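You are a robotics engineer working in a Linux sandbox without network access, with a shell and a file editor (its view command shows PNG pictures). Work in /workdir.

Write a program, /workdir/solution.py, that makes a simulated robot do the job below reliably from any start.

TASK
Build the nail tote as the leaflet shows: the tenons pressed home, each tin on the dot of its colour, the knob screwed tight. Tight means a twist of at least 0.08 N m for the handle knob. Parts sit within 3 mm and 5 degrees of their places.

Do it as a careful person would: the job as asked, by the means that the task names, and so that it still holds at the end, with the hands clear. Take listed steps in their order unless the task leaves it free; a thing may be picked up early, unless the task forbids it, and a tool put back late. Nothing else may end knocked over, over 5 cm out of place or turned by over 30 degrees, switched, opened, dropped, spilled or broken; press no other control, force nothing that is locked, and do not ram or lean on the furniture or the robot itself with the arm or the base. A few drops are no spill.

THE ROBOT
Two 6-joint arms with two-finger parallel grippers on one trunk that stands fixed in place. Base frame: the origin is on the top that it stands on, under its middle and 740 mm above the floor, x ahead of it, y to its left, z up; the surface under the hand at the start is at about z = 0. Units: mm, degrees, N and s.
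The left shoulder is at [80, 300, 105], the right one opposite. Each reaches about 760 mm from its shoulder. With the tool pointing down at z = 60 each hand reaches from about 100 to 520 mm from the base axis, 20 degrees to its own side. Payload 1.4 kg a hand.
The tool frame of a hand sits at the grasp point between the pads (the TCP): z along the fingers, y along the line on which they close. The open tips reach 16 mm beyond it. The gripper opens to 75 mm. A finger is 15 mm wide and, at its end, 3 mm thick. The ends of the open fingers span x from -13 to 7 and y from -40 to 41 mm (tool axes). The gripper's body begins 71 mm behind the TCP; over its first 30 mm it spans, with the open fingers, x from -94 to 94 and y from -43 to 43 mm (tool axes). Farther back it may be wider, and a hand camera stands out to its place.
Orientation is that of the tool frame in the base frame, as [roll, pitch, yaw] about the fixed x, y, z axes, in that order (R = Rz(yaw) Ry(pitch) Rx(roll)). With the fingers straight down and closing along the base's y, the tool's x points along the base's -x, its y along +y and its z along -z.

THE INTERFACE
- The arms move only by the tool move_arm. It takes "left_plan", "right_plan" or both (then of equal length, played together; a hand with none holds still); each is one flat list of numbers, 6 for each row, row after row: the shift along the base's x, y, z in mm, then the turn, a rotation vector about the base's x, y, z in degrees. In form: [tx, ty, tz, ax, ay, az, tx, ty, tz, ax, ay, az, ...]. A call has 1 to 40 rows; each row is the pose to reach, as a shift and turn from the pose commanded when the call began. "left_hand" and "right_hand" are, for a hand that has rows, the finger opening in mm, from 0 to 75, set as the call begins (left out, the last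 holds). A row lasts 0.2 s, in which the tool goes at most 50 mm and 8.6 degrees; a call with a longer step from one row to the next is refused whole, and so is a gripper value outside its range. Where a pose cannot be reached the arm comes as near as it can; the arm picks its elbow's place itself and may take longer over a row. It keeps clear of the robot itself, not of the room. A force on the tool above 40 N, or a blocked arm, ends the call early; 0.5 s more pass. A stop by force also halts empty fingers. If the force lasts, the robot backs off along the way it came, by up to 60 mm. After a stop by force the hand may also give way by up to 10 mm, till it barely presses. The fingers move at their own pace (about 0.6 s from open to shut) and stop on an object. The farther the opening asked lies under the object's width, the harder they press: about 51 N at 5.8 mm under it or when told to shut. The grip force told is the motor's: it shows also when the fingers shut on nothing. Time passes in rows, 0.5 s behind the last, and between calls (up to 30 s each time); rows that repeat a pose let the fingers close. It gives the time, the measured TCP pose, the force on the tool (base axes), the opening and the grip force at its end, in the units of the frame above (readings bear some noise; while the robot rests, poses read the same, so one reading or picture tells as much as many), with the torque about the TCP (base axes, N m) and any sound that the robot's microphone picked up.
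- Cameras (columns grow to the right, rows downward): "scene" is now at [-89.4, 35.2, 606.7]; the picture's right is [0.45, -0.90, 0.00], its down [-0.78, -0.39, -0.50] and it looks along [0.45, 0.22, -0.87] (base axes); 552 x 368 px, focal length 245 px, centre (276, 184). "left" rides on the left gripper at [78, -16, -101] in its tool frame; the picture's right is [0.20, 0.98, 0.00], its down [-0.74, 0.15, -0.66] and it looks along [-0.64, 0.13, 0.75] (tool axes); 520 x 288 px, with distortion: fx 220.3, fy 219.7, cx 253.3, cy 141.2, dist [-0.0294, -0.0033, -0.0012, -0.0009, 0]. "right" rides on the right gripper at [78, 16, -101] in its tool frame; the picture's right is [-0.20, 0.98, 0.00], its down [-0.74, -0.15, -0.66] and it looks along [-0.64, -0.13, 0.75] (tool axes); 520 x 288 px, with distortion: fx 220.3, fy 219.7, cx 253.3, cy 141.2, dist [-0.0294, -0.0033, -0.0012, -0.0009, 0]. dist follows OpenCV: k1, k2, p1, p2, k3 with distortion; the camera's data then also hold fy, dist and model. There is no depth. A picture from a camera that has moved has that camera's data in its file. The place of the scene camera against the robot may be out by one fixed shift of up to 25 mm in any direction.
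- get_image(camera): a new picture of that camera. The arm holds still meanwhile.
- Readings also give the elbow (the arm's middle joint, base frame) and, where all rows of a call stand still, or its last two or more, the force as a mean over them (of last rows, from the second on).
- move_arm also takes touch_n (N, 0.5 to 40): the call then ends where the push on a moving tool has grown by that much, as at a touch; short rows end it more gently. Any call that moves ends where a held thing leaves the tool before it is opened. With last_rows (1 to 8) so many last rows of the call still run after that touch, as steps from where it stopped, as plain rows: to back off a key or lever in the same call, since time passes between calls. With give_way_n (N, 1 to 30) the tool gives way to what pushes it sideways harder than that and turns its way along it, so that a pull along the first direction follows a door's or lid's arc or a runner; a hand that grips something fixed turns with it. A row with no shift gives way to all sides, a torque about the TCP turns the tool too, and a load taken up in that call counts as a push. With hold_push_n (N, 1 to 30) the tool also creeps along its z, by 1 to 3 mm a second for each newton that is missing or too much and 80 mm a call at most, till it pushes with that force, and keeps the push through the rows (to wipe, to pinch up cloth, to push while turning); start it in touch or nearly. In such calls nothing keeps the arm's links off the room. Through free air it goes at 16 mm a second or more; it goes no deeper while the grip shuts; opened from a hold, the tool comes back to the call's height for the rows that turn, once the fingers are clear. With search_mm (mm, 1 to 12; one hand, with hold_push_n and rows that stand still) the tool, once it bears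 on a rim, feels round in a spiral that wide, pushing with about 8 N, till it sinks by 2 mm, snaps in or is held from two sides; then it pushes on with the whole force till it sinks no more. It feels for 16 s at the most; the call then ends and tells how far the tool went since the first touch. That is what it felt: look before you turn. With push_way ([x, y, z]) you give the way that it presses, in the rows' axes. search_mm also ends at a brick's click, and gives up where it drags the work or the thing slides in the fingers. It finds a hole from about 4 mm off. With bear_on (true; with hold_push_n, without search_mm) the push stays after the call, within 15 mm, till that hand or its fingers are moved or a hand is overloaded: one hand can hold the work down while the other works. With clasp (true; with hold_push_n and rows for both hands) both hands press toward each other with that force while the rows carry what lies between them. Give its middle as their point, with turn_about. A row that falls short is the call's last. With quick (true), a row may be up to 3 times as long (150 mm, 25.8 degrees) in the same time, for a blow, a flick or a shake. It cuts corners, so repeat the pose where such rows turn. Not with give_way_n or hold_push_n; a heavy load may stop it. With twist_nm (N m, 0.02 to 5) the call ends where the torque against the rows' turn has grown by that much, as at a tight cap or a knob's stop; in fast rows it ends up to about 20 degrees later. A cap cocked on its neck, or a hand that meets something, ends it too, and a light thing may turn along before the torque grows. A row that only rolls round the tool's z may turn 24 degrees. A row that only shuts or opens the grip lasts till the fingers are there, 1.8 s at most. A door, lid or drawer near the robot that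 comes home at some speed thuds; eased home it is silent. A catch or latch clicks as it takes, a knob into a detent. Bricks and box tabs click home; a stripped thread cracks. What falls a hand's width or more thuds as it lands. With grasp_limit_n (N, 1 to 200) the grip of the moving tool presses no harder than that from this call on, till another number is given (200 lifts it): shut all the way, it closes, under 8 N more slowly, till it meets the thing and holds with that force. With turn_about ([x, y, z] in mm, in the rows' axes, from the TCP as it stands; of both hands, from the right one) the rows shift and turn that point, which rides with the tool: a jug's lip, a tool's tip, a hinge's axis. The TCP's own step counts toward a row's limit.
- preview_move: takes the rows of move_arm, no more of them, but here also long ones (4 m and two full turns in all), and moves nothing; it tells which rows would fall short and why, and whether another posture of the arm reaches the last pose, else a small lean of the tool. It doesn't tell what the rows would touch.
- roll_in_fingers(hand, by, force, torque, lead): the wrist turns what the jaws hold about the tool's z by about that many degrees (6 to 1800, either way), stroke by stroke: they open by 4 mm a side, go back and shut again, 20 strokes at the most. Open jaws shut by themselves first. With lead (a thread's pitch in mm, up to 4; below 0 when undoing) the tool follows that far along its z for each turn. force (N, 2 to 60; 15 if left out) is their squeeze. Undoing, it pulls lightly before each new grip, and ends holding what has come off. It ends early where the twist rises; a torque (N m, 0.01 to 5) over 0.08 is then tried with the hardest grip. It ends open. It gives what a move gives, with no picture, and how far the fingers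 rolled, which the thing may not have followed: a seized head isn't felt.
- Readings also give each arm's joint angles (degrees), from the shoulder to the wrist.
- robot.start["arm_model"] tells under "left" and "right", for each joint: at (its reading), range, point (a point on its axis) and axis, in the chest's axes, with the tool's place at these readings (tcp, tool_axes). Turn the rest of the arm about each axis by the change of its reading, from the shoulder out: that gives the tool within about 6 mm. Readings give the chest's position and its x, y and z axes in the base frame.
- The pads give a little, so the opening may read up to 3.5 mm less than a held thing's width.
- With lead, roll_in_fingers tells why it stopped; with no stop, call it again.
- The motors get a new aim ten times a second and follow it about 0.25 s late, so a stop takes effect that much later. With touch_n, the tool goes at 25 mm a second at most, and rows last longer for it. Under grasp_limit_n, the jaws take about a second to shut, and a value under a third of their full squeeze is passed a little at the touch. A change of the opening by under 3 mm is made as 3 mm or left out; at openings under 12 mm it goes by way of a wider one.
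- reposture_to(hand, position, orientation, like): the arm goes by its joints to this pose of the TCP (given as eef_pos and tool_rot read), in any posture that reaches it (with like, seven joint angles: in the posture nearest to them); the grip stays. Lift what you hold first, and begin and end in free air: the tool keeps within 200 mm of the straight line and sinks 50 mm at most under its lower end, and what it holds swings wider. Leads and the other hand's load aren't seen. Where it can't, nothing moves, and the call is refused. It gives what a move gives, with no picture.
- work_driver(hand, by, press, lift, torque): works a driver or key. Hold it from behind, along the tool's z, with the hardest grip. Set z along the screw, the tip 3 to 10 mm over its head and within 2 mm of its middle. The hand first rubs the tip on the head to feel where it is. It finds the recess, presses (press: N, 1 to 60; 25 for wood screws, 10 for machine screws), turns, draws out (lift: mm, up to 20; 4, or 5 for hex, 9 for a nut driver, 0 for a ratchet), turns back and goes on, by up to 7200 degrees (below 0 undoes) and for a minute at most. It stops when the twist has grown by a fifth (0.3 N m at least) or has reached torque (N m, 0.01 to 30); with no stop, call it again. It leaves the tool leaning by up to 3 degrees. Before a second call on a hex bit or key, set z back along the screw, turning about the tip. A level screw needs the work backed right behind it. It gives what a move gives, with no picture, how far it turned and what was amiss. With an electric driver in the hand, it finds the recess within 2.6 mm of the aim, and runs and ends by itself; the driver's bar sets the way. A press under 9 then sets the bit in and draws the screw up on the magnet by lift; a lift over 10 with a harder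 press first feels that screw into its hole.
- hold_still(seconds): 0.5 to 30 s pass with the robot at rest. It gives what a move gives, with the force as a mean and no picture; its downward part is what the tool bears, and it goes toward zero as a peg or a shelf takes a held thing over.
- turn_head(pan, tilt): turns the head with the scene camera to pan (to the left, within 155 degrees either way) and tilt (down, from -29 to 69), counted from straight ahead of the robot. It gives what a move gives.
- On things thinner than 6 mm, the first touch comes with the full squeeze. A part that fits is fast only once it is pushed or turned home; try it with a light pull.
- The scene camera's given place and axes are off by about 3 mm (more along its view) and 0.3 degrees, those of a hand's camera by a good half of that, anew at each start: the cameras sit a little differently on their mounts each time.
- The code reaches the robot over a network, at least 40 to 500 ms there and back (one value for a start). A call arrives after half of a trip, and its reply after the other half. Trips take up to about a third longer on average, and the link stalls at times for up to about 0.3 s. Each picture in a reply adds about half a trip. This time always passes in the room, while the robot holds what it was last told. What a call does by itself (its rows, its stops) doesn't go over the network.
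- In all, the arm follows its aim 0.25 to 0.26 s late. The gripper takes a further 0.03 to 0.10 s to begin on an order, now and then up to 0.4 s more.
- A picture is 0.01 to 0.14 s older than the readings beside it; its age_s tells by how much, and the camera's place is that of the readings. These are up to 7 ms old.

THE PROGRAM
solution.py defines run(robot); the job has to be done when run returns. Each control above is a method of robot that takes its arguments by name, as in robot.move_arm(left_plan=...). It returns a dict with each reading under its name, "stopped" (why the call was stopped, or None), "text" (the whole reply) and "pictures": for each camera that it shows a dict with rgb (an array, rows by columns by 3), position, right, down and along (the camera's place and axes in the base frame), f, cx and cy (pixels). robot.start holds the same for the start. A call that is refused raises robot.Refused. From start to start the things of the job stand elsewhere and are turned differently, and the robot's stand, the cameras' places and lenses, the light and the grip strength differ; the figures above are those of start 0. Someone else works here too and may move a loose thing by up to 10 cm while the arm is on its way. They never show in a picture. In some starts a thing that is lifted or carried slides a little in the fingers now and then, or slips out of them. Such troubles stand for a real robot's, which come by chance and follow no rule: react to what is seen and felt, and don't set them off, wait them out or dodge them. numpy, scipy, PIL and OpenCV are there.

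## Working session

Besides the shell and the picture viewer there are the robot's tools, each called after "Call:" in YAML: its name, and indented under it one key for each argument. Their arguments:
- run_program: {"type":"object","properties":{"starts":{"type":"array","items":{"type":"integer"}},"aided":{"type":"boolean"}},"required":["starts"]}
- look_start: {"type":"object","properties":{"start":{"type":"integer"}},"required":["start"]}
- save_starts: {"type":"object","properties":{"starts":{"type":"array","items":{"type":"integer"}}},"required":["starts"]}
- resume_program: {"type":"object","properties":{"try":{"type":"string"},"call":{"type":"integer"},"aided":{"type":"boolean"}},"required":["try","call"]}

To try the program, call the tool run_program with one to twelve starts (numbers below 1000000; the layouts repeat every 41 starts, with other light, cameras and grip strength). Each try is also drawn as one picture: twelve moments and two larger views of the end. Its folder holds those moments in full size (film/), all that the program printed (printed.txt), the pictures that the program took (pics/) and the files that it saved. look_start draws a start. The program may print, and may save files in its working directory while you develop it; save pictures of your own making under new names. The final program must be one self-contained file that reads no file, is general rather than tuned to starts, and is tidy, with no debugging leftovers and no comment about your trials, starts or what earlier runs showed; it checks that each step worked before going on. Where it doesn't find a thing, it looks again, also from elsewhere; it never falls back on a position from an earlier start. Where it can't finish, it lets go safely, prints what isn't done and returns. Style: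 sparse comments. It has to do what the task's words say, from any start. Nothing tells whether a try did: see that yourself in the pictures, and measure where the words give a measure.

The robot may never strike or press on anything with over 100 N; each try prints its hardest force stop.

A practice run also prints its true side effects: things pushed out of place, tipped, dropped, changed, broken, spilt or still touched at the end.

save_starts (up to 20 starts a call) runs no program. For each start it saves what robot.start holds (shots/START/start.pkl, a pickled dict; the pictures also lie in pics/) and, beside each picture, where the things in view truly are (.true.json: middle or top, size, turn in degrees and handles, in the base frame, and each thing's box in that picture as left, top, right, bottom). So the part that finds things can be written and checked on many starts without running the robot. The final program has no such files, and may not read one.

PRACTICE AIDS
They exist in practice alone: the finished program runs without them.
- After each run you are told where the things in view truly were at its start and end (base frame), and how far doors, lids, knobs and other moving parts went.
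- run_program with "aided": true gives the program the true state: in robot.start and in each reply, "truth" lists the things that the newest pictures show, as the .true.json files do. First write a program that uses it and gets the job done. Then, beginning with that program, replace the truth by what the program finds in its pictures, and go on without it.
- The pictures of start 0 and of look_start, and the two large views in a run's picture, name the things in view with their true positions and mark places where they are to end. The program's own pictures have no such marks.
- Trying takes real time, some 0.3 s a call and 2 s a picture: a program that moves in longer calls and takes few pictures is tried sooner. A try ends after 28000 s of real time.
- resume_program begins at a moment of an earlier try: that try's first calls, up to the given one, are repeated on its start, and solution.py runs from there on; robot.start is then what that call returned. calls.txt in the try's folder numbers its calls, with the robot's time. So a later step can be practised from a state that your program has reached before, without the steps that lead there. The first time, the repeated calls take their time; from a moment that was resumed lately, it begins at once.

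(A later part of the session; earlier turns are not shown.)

```bash
cd /workdir/dev; cat src/g_find.py src/h_hands.py
```

```text
# ---------------------------------------------------------------- finding things

# Red, green and blue as shares of the bare table's, which takes out the light's colour and strength.
PAINT = {"red": (1.12, 0.49, 0.57), "yellow": (1.33, 1.25, 0.52), "blue": (0.39, 0.67, 1.28),
         "orange": (1.31, 0.86, 0.54), "white": (1.39, 1.58, 1.98), "black": (0.37, 0.41, 0.54),
         "knob": (1.08, 0.52, 0.63), "green": (0.26, 0.42, 0.41), "wood": (1.15, 1.15, 1.15), "slot": (0.5, 0.5, 0.5)}


def shade(ratio):
    return np.log(ratio) @ np.array([[0.14, 1, 0.5], [0.14, -1, 0.5], [0.14, 0, -1]], np.float32)


class Survey:
    """A picture spread out on level planes over the table, as if seen from straight above."""

    STEP = 2.5
    GRID = np.stack(np.meshgrid(np.arange(-120, 720, STEP), np.arange(-480, 520, STEP), indexing="ij"), -1)

    def __init__(self, world, view):
        self.world, self.view, self.eye = world, view, world.eye(view)
        self.bare = 1.0
        colours, seen = self.level(0)
        seen &= (abs(self.GRID - [250, -30]) < [330, 330]).all(-1)
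        if view.camera not in world.tone:
            world.tone[view.camera] = np.median(colours[seen], 0)
        tone = world.tone[view.camera]
        seen &= norm(shade(colours / tone)) < 0.22
        self.bare = np.median(colours[seen], 0) if seen.sum() > 50 else tone

    def level(self, height):
        P = apply(inv(self.eye), np.dstack([self.GRID, np.full(self.GRID.shape[:2], height)]))
        uv = self.view.pixel(P)
        seen = (self.view.sample(self.view.free, uv) > 0) & (P[..., 2] > 30) & (norm(P) < 4 * (self.eye[2, 3] - height))
        return (self.view.sample(self.view.rgb, uv).astype(np.float32) + 8) / self.bare, seen

    @staticmethod
    def likeness(colours, name):
        """From 0 to 1: how like a paint each colour is, with or without gloss on it."""
        paints = [shade(PAINT[name] + gloss * np.array(PAINT["white"])) for gloss in (0, 0.07, 0.15, 0.24)]
        return np.exp(-np.min([np.square(shade(colours) - paint).sum(-1) for paint in paints], 0) / 0.07)

    def stencil(self, size, yaw, *patches):
        """A square of the plane with these outlines, turned by yaw, filled with their values."""
        n = int(size / 2 / self.STEP)
        image = np.zeros((2 * n + 1, 2 * n + 1, np.size(patches[0][1])), np.float32)
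        for loop, value in patches:
            corners = (loop @ Rz(yaw)[:2, :2].T / self.STEP + n)[:, ::-1]
            cv2.fillPoly(image, [np.round(corners * 16).astype(np.int32)], np.atleast_1d(value).tolist(), shift=4)
        return image

    def best(self, scores, yaws, height):
        k, *cell = np.unravel_index(np.argmax(scores), np.shape(scores))
        return pose(Rz(yaws[k]), [*self.GRID[tuple(cell)], height]), scores[k][tuple(cell)]

    def floor(self):
        """The best place for the floor's pattern of dots and slots, and how well it matches."""
        colours, seen = self.level(FLOOR_TOP)
        image = (shade(colours) * seen[..., None]).astype(np.float32)
        image = (image - cv2.GaussianBlur(image, (0, 0), 6)) * seen[..., None]
        marks = [(circle(11, *at), shade(PAINT[name])) for name, at in DOTS.items()]
        marks += [(slot, shade(PAINT["slot"])) for slot in SLOTS]
        yaws, scores = np.arange(-180, 180, 5), []
        for yaw in yaws:
            inside = self.stencil(260, yaw, (rectangle(225, 120), 1))
            pattern = cv2.GaussianBlur(self.stencil(260, yaw, *marks), (0, 0), 1.2)
            pattern = (pattern - cv2.GaussianBlur(pattern, (0, 0), 6)) * inside
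            match = sum(cv2.filter2D(image[..., k], -1, pattern[..., k]) for k in range(3))
            energy = cv2.filter2D(np.square(image).sum(-1), -1, inside)
            scores.append(match / np.sqrt((np.maximum(energy, 0) + 5) * np.square(pattern).sum()))
        return self.best(scores, yaws, FLOOR_TOP)

    def racks(self):
        """The best place for the two green sides in their rack, and how well it matches."""
        colours, seen = self.level(44)
        green = (self.likeness(colours, "green") * seen).astype(np.float32)
        yaws, scores = np.arange(-20, 21, 4), []
        for yaw in yaws:
            pattern = self.stencil(340, yaw, (rectangle(110, 270, 46), -1), (rectangle(76, 230, 46), 1))
            scores.append(cv2.filter2D(green, -1, pattern) / (pattern > 0).sum())
        return self.best(scores, yaws, 0)

    def shows(self, name):
        """Whether the top of a tin or of the knob has its colour where it is thought to be."""
        radius, height = (9, 16) if name == "knob" else (15, TIN_HEIGHT)
        top = np.c_[np.r_[circle(radius, n=12), circle(radius / 2, n=6)], np.full(18, height)]
        uv = self.view.pixel(apply(inv(self.eye) @ self.world.where(name), top))
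        uv = uv[self.view.sample(self.view.free, uv) > 0]
        return len(uv) < 4 or self.likeness((self.view.sample(self.view.rgb, uv) + 8.0) / self.bare, name).mean() > 0.25

    def round_thing(self, name):
        """The best place for a tin's lid or the knob: a disc of its colour, in the open, with an edge all round."""
        radius, height = (14, 12) if name == "knob" else (TIN_RADIUS, TIN_HEIGHT)
        colours, seen = self.level(height)
        disc = self.stencil(60, 0, (circle(radius - 5), 1))
        score = cv2.filter2D((self.likeness(colours, name) * seen).astype(np.float32), -1, disc / disc.sum())
        rim = []
        for way in circle(1, n=16):
            inner, outer = (np.roll(shade(colours), tuple(-np.round(way * r / self.STEP).astype(int)), (0, 1))
                            for r in (radius - 5, radius + 4))
            rim.append(np.minimum(norm(inner - outer) / 0.25, 1))
        score *= np.mean(rim, 0) ** 2
        solids = [(solid, inv(T)) for other, solid, T in self.world.solids() if other != name]
        while score.max() > 0.1:
            T, match = self.best([score], [0], 0)
            top = T[None, :3, 3] + [0, 0, height]
            if not any(solid.hides(apply(back, self.eye[:3, 3]), apply(back, top))[0]
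                       or solid.distance(apply(back, top * [1, 1, 0.5]))[0] < radius - 8 for solid, back in solids):
                return T, match
            score[norm(self.GRID - T[:2, 3]) < 10] = 0
        return np.eye(4), 0.0


# ---------------------------------------------------------------- looking, picking up and putting down

TIPS = (0, 0, 16)
STILL, HALF_TURNS, TURNS = (pose(Rz(np.arange(0, 360, step))) for step in (360, 180, 15))


def raised(T, height):
    return shift(0, 0, height) @ T


class Grasp:
    """A tool pose in a thing's frame, the room beside each finger on taking and leaving, and the rise that frees them."""

    def __init__(self, R, at, width, room, rise, cost=0.0):
        self.G, self.width, self.rise, self.cost = pose(R, at), width, rise, cost
        self.openings = tuple(min(width + 2 * gap, 75) for gap in room)

    def out(self, T, share=1.0):
        way = unit(UP - T[..., :3, 2])
        return pose(T[..., :3, :3], T[..., :3, 3] + way * share * self.rise / np.maximum(way[..., 2:], 0.7))


def round_grasps(kind, tilts=(0, 10, 20, 30, 37, 42, -10, -20), room=11):
    """Fingertips on the top of a tin or on the foot of the knob."""
    out = []
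    for tilt in tilts:
        R, sunk = down(0, tilt), 7 * np.cos(np.radians(tilt)) + 6 * abs(np.sin(np.radians(tilt)))
        at = UP * (sunk + (43.5 if kind == "tin" else 3)) - R @ [-1.5, 0, 9]
        out.append(Grasp(R, at, 40 if kind == "tin" else 28, (room, 4.5), 30, abs(tilt) / 15))
    return out


class Plan:
    """Which hand takes a thing how, and which of the thing's like poses it has at the pick and at the goal."""

    def __init__(self, score=-np.inf, ease=-np.inf, side=None, grasp=None, turn_from=None, turn_to=None):
        self.score, self.ease, self.side, self.grasp = score, ease, side, grasp
        self.turn_from, self.turn_to = turn_from, turn_to


class Hands:
    def __init__(self, robot):
        self.rig = Rig(robot)
        self.world, self.plans, self.missing, self.snaps = self.rig.world, {}, {}, 0

    def look(self, camera, *loose):
        """Takes a picture and fits to it the tote, the racked and held things, and these loose ones."""
        world = self.world
        names = [name for name in world.kind if world.parent[name] or name in ("floor", *loose)]
        surprises = [name for name in names if world.parent[name] in (None, *SIGN)]
        self.view = self.rig.view(camera)
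        return world.observe(self.view, names, surprises)

    def spot(self, view, names):
        """Looks for these things anywhere in a picture. Returns those that it has not found."""
        world, survey, missing = self.world, Survey(self.world, view), []
        for name in names:
            if name == "floor":
                T, match = survey.floor()
                if match > 0.45:
                    world.put(name, T, [12, 12, 0.1, 0.1, 0.1, 3], kind=name)
            elif name == "racks":
                T, match = survey.racks()
                if match > 0.35:
                    world.put(name, T, [12, 12, 0.1, 0.05, 0.05, 3])
                    for part, place in RACKED.items():
                        world.put(part, place, [1, 0.7, 0.3, 1.5, 0.1, 0.4], name, part.split()[0])
            else:
                T, match = survey.round_thing(name)
                if match > 0.55:
                    world.put(name, T, [10, 10, 0.1, 0.1, 0.1, 0], kind="tin" if name in DOTS else name)
            if match <= {"floor": 0.45, "racks": 0.35}.get(name, 0.55):
                missing.append(name)
            else:
                world.observe(view, list(RACKED) if name == "racks" else [name])
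        return missing

    def find(self, *names):
        """Finds things from the head, and then from the hands, with the arms out of the way."""
        for side in SIGN:
            self.park(side)
        for pan in (15, -25, 50):
            self.rig.take(self.rig.robot.turn_head(pan=pan, tilt=60))
            names = self.spot(self.rig.view("scene"), names)
            if not names:
                return
        for side, x, y in [(side, x, y * s) for x, y in ((150, 100), (400, 100), (330, 300)) for side, s in SIGN.items()]:
            self.watch(side, [[x, y, 30]], -30 * SIGN[side], 30, 260)
            names = self.spot(self.rig.view(side), names)
            self.park(side)
            if not names:
                return
        raise Trouble("cannot find " + ", ".join(names))

    def park(self, side):
        if self.world.load(side):
            raise Blocked(f"the {side} hand is busy")
        if not self.rig.parked(side):
            self.rig.go(side, PARKED[side])

    def go(self, side, T, **options):
        try:
            self.rig.go(side, T, **options)
        except Blocked:
            self.park(OTHER[side])
            self.rig.go(side, T, **options)

    def viewpoint(self, room, keys, yaw, tilt, distance):
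        world, side = self.world, room.side
        mount, best = world.mount[side], (np.inf, None)
        ray = mount[:3, :3] @ unit(np.array([0, -0.3, 1]))
        balls, solids = Room.arm_balls(world, OTHER[side]), world.solids()
        options = itertools.product(range(-90, 91, 15), range(-45, 31, 15), (1, 1.25, 1.55, 1.9))
        for cost, turn, lean, scale in sorted((abs(a) / 20 + abs(b) / 15 + 4 * (c - 1), a, b, c) for a, b, c in options):
            if cost > best[0]:
                break
            R = down(yaw + turn, tilt + lean)
            eye = keys.mean(0) - R @ ray * distance * scale
            T = pose(R, eye - R @ mount[:3, 3])
            if room.ease(T) > 14:
                way = unit(keys - eye)
                hidden = (norm(np.cross(way[:, None], balls[:, :3] - eye)) < balls[:, 3]).any(1)
                for _, solid, frame in solids:
                    hidden |= solid.hides(apply(inv(frame), eye), apply(inv(frame), keys - 12 * way))
                best = min(best, (cost + 10 * hidden.mean(), T), key=lambda b: b[0])
        return best[1]

    def watch(self, side, keys, yaw, tilt=35, distance=200.0, later=()):
        """Brings a hand's camera to where it sees these points, clear of the other tool's later poses."""
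        for berth in (22, 45, 75):
            room = Room(self.world, side, 75, later=later, berth=berth)
            T = self.viewpoint(room, np.array(keys, float), yaw, tilt, distance)
            if T is not None:
                with contextlib.suppress(Blocked):
                    self.rig.go(side, T, 75)
                    return True
        return False

    def plan(self, name, grasps, turns_from, goal, turns_to, lift, sides=("right", "left")):
        """The best way to take a thing from where it is to the goal, lifting it by so much at both."""
        world, best = self.world, Plan()
        ends = list(zip((world.where(name) @ turns_from, goal @ turns_to), lift))
        if world.parent[name] in SIGN:
            sides, ends[0] = [world.parent[name]], (goal @ turns_to, 0)
            grasps, turns_from = [self.plans[sides[0]].grasp], turns_to
        for side in sides:
            rooms = {opening: Room(world, side, opening, (name, OTHER[side]), False, sight=name in DOTS)
                     for opening in {opening for grasp in grasps for opening in grasp.openings}}
            for grasp in sorted(grasps, key=lambda g: g.cost):
                cost, found = grasp.cost + sides.index(side), []
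                for (poses, height), opening in zip(ends, grasp.openings):
                    if min([20] + [score for score, _, _ in found]) - cost > best.score:
                        room, T = rooms[opening], poses @ grasp.G
                        ease = room.ease(T, grasp.out(T, 0.5), grasp.out(T), raised(T, height))
                        score = np.minimum(ease, 12) + 2 * np.minimum(ease, 4)
                        score -= abs(room.joints(T)[:, 4:] - [90, 0]) @ [0.02, 0.01]
                        found.append((score.max(), ease[score.argmax()], score.argmax()))
                if len(found) == 2 and min(found)[0] - cost > best.score:
                    (_, ease_from, i), (_, ease_to, j) = found
                    best = Plan(min(found)[0] - cost, min(ease_from, ease_to), side, grasp, turns_from[i], turns_to[j])
        return best

    def take(self, name, plan):
        """Brings the fingers round a thing, by sight, and shuts them."""
        world, rig, side, grasp = self.world, self.rig, plan.side, plan.grasp
        if world.parent[name] == side:
            return
        if plan.ease < 0:
            raise Blocked(f"no hand can get at the {name}")
        self.plans[side] = plan

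        def tool(share=0.0):
            return grasp.out(world.where(name) @ plan.turn_from @ grasp.G, share)

        self.go(side, tool(1.2), opening=grasp.openings[0])
        for _ in range(4):
            share = self.look(side, name).get(name, 0)
            if name == "floor" and share < 0.35 or name in PAINT and share < 0.5 and not Survey(world, self.view).shows(name):
                raise Lost(name)
            rig.line(side, tool(0.75), 8)
            self.look(side, name)
            rig.settle(side, tool(0.75), 1.0, TIPS, (1, 1, 0.2, 0.5, 0.5, 0.5), 3)
            a = rig.miss(side, tool(), TIPS)  #D
            rig.line(side, tool(), 8)
            b = rig.miss(side, tool(), TIPS)  #D
            rig.settle(side, tool(), 1.5, TIPS, (1, 1, 1, 0.3, 0.3, 0.3), 2)
            print("  pick", name, side, a[:3], b[:3], rig.miss(side, tool(), TIPS)[:3], round(plan.ease, 1))  #D
            if abs(rig.miss(side, tool(), TIPS)[2]) < 4:
                break
            rig.line(side, tool(1.2), 10)
        else:
            raise Trouble(f"the fingers do not get round the {name}")
        if not -4 < rig.grip(side, 0) - grasp.width < 2.5:
            self.release(plan.side)
            raise Lost(name)
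        error = offset(inv(world.where(side)) @ tool())
        world.put(name, nudge(error * [1, 0, 1, 0, 1, 0]) @ inv(grasp.G), np.zeros(6), side)
        world.doubt_in_hand(name, [0.8, 0.25, 0.8, 0.4, 0.8, 0.4])

    def pick(self, name, plan, lift):
        """Takes a thing and lifts it by so much; one that is held already is only lifted clear."""
        world, side = self.world, plan.side
        if world.parent[name] == side:
            room, heights = Room(world, side), np.arange(0, 71, 5)
            gaps = room.gaps(room.joints(np.array([raised(world.where(side), h) for h in heights])))
            lift = heights[np.minimum(np.min(gaps, 0), 8).argmax()]
        self.take(name, plan)
        self.rig.line(side, raised(world.where(side), lift), 14)

    def release(self, side):
        rig, plan = self.rig, self.plans[side]
        rig.relax(side)
        rig.grip(side, plan.grasp.openings[1])
        rig.line(side, plan.grasp.out(self.world.where(side)), 14)

    def put_down(self, name, plan, goal, lift):
        """Sets a held thing down on the table."""
        world, rig, side = self.world, self.rig, plan.side

        def tool(height):
            return raised(goal @ plan.turn_to, height) @ inv(world.value[name])

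        self.go(side, tool(lift))
        self.look(side)
        rig.line(side, tool(5), 14)
        rig.line(side, tool(-2), 4)
        rig.relax(side)
        T = world.where(name)
        world.put(name, pose(Rz(heading(T[:, 0])), [*T[:2, 3], goal[2, 3]]), [2, 2, 0.1, 0.1, 0.1, 1])
        self.release(plan.side)
        self.look(side, name)

    def free_spots(self, name, reserved):
        """Places on the table for a tin or the knob, clear of all things and of the reserved floor pose."""
        room = Room(self.world, "left", without=(name, "right"))
        spots = np.array([[x, y, 10] for x in range(60, 501, 20) for y in range(-320, 321, 20)], float)
        spare = np.minimum(room.spare(spots), SHAPES["floor"].distance(apply(inv(reserved), spots)) - 10)
        cost = norm(spots[:, :2] - [240, -150]) - 4 * np.minimum(spare, 80)
        return [shift(*spots[k, :2], 0) for k in np.argsort(cost) if spare[k] > 42]

    def move_aside(self, name, reserved, planner=None):
        """Takes a tin or the knob to a free spot; with a planner, to one from which that finds a good plan."""
        world, start, parent = self.world, self.world.value[name], self.world.parent[name]
        for spot in self.free_spots(name, reserved)[:120:3]:
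            plan = self.plan(name, round_grasps(world.kind[name], (0, 15, 30, 42, 50, 58, -15, -30)), TURNS, spot, TURNS, (65, 65))
            world.value[name], world.parent[name] = spot, None
            good = plan.ease > 2 and (planner is None or planner().ease > 8)
            world.value[name], world.parent[name] = start, parent
            if good:
                self.pick(name, plan, 65)
                self.put_down(name, plan, spot, 65)
                return True
        return False

    def make_handy(self, name, planner):
        """Where no hand can well take a thing to its goal, puts it somewhere better first."""
        if planner().ease < 6 and name != "rod":
            self.move_aside(name, self.world.where("floor"), planner)
```

```bash
cd /workdir/dev; cat src/i_job.py
```

```text
# ---------------------------------------------------------------- the job

SEATS = {"cross 1": pose(Rz(90), [-CROSS_X, 0, 0]), "cross 2": pose(Rz(90), [CROSS_X, 0, 0]),
         "end 1": pose(Rz(90), [END_X, 0, 0]), "end 2": pose(Rz(90), [-END_X, 0, 0]),
         "long": np.eye(4), "side 1": shift(0, SIDE_Y, 0), "side 2": shift(0, -SIDE_Y, 0)}
MOUTH = {"cross": 12, "end": 12, "long": 40, "side": 40}
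THICK = {"cross": 8, "end": 12, "long": 8, "side": 8}
LOWEST = {"cross": 0, "end": 0, "long": 13, "side": 0}


def panel_grasps(kind):
    height, rise = {"cross": (35, 31), "end": (130, 48)}.get(kind, (39, 27))
    places = {"cross": (-20, 20, -40, 40, 46), "end": (0,), "long": (-50, -55, -60), "side": (-12, -6, 0, 8, -55, -70)}
    return [Grasp(down(0, tilt), [x, 0, height], THICK[kind], (6.5, 6.5), rise, abs(tilt) / 12 + abs(x) / 20)
            for x in places[kind] for tilt in (0, 8, 15, 22, 30, 40, -8, -15)]


class Job(Hands):
    def loose(self):
        return [name for name in (*DOTS, "knob") if self.world.parent[name] is None]

    def work_place(self):
        """A pose for the floor that both arms work well at, clear of the racks and of as many tins as can be."""
        world, floor = self.world, SHAPES["floor"]
        room = Room(world, "left", without=("right", "floor", *self.loose()))
        places = [pose(Rz(-90), [x, y, FLOOR_TOP]) for x in range(225, 271, 5) for y in range(45, 101, 5)]
        return min(places, key=lambda T: 30 * max(0, 22 - room.spare(apply(T, floor.bulk)).min())
                   + 25 * len(self.in_the_way(T)) + norm(T[:2, 3] - [250, 70]))

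    def in_the_way(self, T):
        floor = SHAPES["floor"]
        return [name for name in self.loose() if floor.distance(apply(inv(T), self.world.where(name)[:3, 3])) < 42]

    def set_floor(self):
        world, place = self.world, self.work_place()
        error = offset(inv(place) @ world.where("floor"))
        if not world.parent["floor"] and norm(error[:3]) < 12 and norm(error[3:]) < 5:
            return
        for name in [world.load(side) for side in SIGN if world.load(side) not in (None, "floor")] + self.in_the_way(place):
            if not self.move_aside(name, place):
                raise Trouble(f"the {name} is in the floor's way")
        grasps = [Grasp(down(yaw, tilt), [0, 0, 7 + tilt / 8], 54, (2.5, 2.5), 20, tilt / 5)
                  for yaw in (90, 270) for tilt in (0, 10, 20)]
        plan = self.plan("floor", grasps, STILL, place, STILL, (75, 75))
        self.pick("floor", plan, 75)
        self.put_down("floor", plan, place, 75)

    def plan_tin(self, name):
        goal = self.world.where("floor") @ shift(*DOTS[name], 0)
        if self.world.parent[name] == "floor":
            return self.plan(name, round_grasps("tin", room=5.5), TURNS, goal, TURNS, (0, 0))
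        return self.plan(name, round_grasps("tin"), TURNS, goal, TURNS, (65, 68))

    def set_tin(self, name):
        if self.world.parent[name] != "floor":
            self.place_tin(name)

    def place_tin(self, name):
        """Carries a tin to its dot, or shifts it there within its compartment."""
        world, rig = self.world, self.rig
        if not world.parent[name]:
            self.make_handy(name, lambda: self.plan_tin(name))
        plan = self.plan_tin(name)
        side, seat = plan.side, shift(*DOTS[name], 0) @ plan.turn_to
        print("  tin", side, round(plan.ease, 1), plan.grasp.cost * 15)  #D
        if world.parent[name] == "floor":
            self.pick(name, plan, 4)
        else:
            self.pick(name, plan, 65)
            self.go(side, self.tool_for(name, raised(seat, 68)))
            self.lower_tin(name, side, seat)
        for _ in range(4):
            self.look(side)
            foot = world.value[name][:3, 3]
            if rig.settle(side, self.tool_for(name, raised(seat, 1.5)), 1.0, foot, (1, 1, 0.35, 0.3, 0.3, 0.02), 3):
                break
        b = offset(inv(seat) @ self.in_tote(name))  #D
        world.put(name, shift(*self.in_tote(name)[:2, 3], 0), [1.5, 1.5, 0.1, 0.1, 0.1, 0], "floor")
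        self.release(side)
        self.look(side)
        print("  set", b, world.value[name][:2, 3] - DOTS[name])  #D

    def lower_tin(self, name, side, seat):
        """Lowers a tin between the dividers; where one holds it up, it is set right again."""
        world, rig = self.world, self.rig
        self.look(side)
        for _ in range(5):
            rig.line(side, self.tool_for(name, raised(seat, 47)), 8)
            self.look(side)
            foot = world.value[name][:3, 3]
            rig.settle(side, self.tool_for(name, raised(seat, 46)), 1.2, foot, (1, 1, 0.2, 0.5, 0.5, 0.1), 3)
            rig.line(side, self.tool_for(name, raised(seat, 26)), 6)
            if self.in_tote(name)[2, 3] < 33:
                rig.line(side, self.tool_for(name, raised(seat, 6)), 8)
                self.look(side)
                return rig.line(side, self.tool_for(name, raised(seat, 1.5)), 4)
            print("  held up", offset(inv(seat) @ self.in_tote(name)))  #D
            world.unsettle(name, 2.0)
        raise Trouble(f"the {name} tin is held up")

    def check_tins(self):
        """Looks at all tins from both hands, and shifts those that are off their dots."""
        for limit in (1.7, 2.0, 2.3, 2.6):
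            self.measure_tins()
            wrong = [name for name in DOTS if self.off_dot(name) > limit]
            if not wrong:
                return
            for name in wrong:
                self.place_tin(name)
        raise Trouble("not all tins are on their dots")

    def measure_tins(self):
        world = self.world
        for name in DOTS:
            self.set_tin(name)
            world.doubt(name, [1.5, 1.5, 0, 0, 0, 0])
        for side in SIGN:
            self.park(OTHER[side])
            for x in (-30, 30):
                lids = [[x + dx, y, TIN_HEIGHT] for dx in (-32, 32) for y in (-29, 29)]
                self.watch(side, apply(world.where("floor"), lids), -x * SIGN[side] - 30 * SIGN[side], 20, 190)
                self.look(side)
        print("  tins", *[world.value[name][:2, 3] - DOTS[name] for name in DOTS])  #D

    def off_dot(self, name):
        return norm(self.in_tote(name)[:2, 3] - DOTS[name])

    def plan_panel(self, name):
        kind = self.world.kind[name]
        goal = raised(self.world.where("floor") @ SEATS[name], LOWEST[kind])
        return self.plan(name, panel_grasps(kind), HALF_TURNS, goal, HALF_TURNS,
                         (30, MOUTH[kind] + 12 - LOWEST[kind]), ("left", "right"))

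    def tool_for(self, name, T):
        """The tool pose that brings a held thing to a pose in the tote's frame."""
        return self.world.where("floor") @ T @ inv(self.world.value[name])

    def in_tote(self, name):
        return inv(self.world.where("floor")) @ self.world.where(name)

    def look_both(self, side):
        self.look(side)
        self.look(OTHER[side])

    def fit_panel(self, name):
        world, tenon = self.world, MOUTH[self.world.kind[name]] < 20
        if world.parent[name] != "floor":
            self.snaps = self.rig.snaps
            self.insert_panel(name)
        if tenon or self.lift_of(name) > 1.5:
            self.press_home(name)
        if tenon and self.rig.snaps == self.snaps:
            raise Trouble(f"the tenon of the {name} does not snap home")
        if not tenon and self.lift_of(name) > 2.5:
            raise Trouble(f"the {name} does not go down")
        seat = max(SEATS[name] @ HALF_TURNS, key=lambda T: T[:, 0] @ world.value[name][:, 0])
        world.put(name, seat, [0.2, 0.2, 0.3, 0.4, 0.2, 0.3], "floor")

    def lift_of(self, name):
        """How far the higher end of a board stands above its seat."""
        return apply(self.in_tote(name), [[-60, 0, 0], [60, 0, 0]])[:, 2].max()

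    def insert_panel(self, name):
        world = self.world
        kind, plan = world.kind[name], self.plan_panel(name)
        side, seat, mouth = plan.side, SEATS[name] @ plan.turn_to, MOUTH[kind]
        self.pick(name, plan, 30)
        self.go(side, self.tool_for(name, raised(seat, mouth + 22) @ pose(Rz(35 * (kind == "long")))))
        keys = apply(world.where("floor") @ seat, [[x, 0, mouth - 8] for x in (-60, -30, 0, 30, 60)])
        later = [self.tool_for(name, raised(seat, height)) for height in (mouth + 5, 0)]
        self.watch(OTHER[side], keys, (75 if mouth < 20 else 45) * SIGN[side], later=later)
        world.unsettle(name, 1.0)
        self.look_both(side)
        if not (self.enter_tenon if mouth < 20 else self.enter_notches)(name, side, seat):
            raise Trouble(f"the {name} does not go in")
        left = 0 if mouth < 20 else max(self.in_tote(name)[2, 3], 0) / 2
        world.put(name, raised(seat, left), [0.2, 0.2, 0.8 + left, 0.4, 0.4 + left / 4, 0.3], "floor")
        self.release(plan.side)
        world.unsettle("floor", 1.5)
        self.look_both(side)
        print("  lift", self.lift_of(name))  #D

    def enter_tenon(self, name, side, seat):
        """Dips one corner of the tenon into the slot, pushes it into the slot's corner and rights the panel."""
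        world, rig, half = self.world, self.rig, THICK[self.world.kind[name]] / 2
        room = Room(world, side, without=(name, "floor"), loaded=False)

        def tipped(signs, along, across, height, nod, lean):
            corner = np.array([30, half, -12]) * signs
            T = pose(Ry(nod * signs[0]) @ Rx(-lean * signs[1]), np.array([30 - along, half - across, height]) * signs)
            return self.tool_for(name, seat @ T @ shift(*-corner))

        inset = 1 + 0.45 * half
        stages = [(0, (4, inset, 4, 6, 8), (0, 0, 0)), (3, (4, inset, -0.8, 6, 8), (0, 0, -2)),
                  (3, (4, 0, -2, 6, 8), (0, 2.6, -2)), (4, (4, 0, -2.5, 6, 0), (0, 1, -1)),
                  (3, (0, 0, -3, 6, 0), (1.3, 0, -0.5)), (5, (0, 0, -8, 0, 0), (1.3, 0, -3)),
                  (3, (0, 0, -11, 0, 0), (0, 0, -4))]
        grip = inv(world.value[name])[0, 3]
        corners = sorted((-min(room.ease(tipped((a, b, 1), *stages[0][1])), 8) - a * grip / 30, (a, b, 1))
                         for a in (1, -1) for b in (1, -1))
        corners = [signs for cost, signs in corners if cost < 0] or [corners[0][1]]
        for _, signs in zip(range(7), itertools.cycle(corners)):
            corner = np.array([30, half, -12]) * signs
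            rig.line(side, tipped(signs, 4, inset, 7, 6, 8), 12)
            self.look_both(side)
            tip = apply(world.value[name], corner)
            rig.settle(side, tipped(signs, *stages[0][1]), 1.3, tip, (0.7, 0.7, 0.5, 0.5, 0.5, 1), 3)
            axes = (world.where("floor") @ seat)[:3, :3] * signs
            log = []  #D
            for k, ((_, a, push_a), (rows, b, push_b)) in enumerate(zip(stages, stages[1:])):
                shares = (np.arange(rows) + 1)[:, None] / rows
                rig.guide(side, [tipped(signs, *v) for v in a + shares * np.subtract(b, a)],
                          (push_a + shares * np.subtract(push_b, push_a)) @ axes.T, tip)
                depth = -apply(self.in_tote(name), corner)[2]
                log.append(depth)  #D
                if k == 2 and depth < 1.0:
                    break
            rig.relax(side)
            print("  tenon", signs, np.array(log), offset(inv(seat) @ self.in_tote(name)))  #D
            if self.in_tote(name)[2, 3] < 5.5:
                return True
            rig.line(side, raised(world.where(side), 8 + max(depth, 0)), 8)
            world.unsettle("floor", 1.5)
            world.unsettle(name, 1.0)
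        return False

    def enter_notches(self, name, side, seat):
        """Lowers a board into its notches; where it is held up, it is set right again and wriggled."""
        world, rig, lowest = self.world, self.rig, LOWEST[self.world.kind[name]]
        hover = 44
        for _ in range(7):
            rig.line(side, self.tool_for(name, raised(seat, hover)), 10)
            self.look_both(side)
            middle = world.value[name][:3, 3]
            rig.settle(side, self.tool_for(name, raised(seat, hover)), 0.8, middle, (1, 1, 0.2, 0.5, 0.5, 1.5), 4)
            log = [offset(inv(seat) @ self.in_tote(name))]  #D
            for goal in (33, 13, -2):
                if max(goal, lowest - 2) < hover - 4:
                    rig.line(side, self.tool_for(name, raised(seat, max(goal, lowest - 2))), 6)
                    if self.in_tote(name)[2, 3] > max(goal, lowest - 2) + 4:
                        break
            height = self.in_tote(name)[2, 3]
            print("  notch", log[0], offset(inv(seat) @ self.in_tote(name)))  #D
            if height < lowest + 3.5:
                return True
            hover = height + 4
            world.unsettle("floor", 0.7)
            world.unsettle(name, 1.0)
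        return False

    def press_home(self, name):
        """Presses on the middle of a panel's top edge; with a tenon, until that snaps."""
        world, rig, tall = self.world, self.rig, self.world.kind[name] == "end"
        opening, tenon = 6 if tall else 24, MOUTH[world.kind[name]] < 20
        grasps = [Grasp(down(yaw, tilt), UP * (154 if tall else 40) - 16 * down(yaw, tilt)[:, 2], opening, (0, 0),
                        14, tilt / 10) for yaw in (range(0, 360, 15) if tall else (90, 270)) for tilt in (0, 10, 20, 30)]
        plan = self.plan(name, grasps, STILL, world.where(name), STILL, (14, 14), ("left", "right"))
        side = plan.side
        self.go(side, raised(world.where(name) @ plan.grasp.G, 15 if tenon else 25), opening=opening)
        self.look(side)
        T = world.where(name) @ plan.grasp.G
        rig.settle(side, raised(T, 15), 1.2, TIPS, tries=3)
        rig.line(side, raised(T, -3 - world.value[name][2, 3]), 8)
        for force in (12, 17, 22, 27, 32) if tenon else (8,):
            rig.press(side, -force * UP, TIPS, 3)
            if rig.snaps > self.snaps:
                break
        rig.relax(side)
        rig.line(side, raised(T, 15), 12)
        print("  press", name, force, rig.snaps - self.snaps)  #D
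        if not tenon:
            world.value[name][2, 3] = 0
            world.doubt(name, [0, 0, 3, 0, 1, 0])
            self.look_both(side)
```

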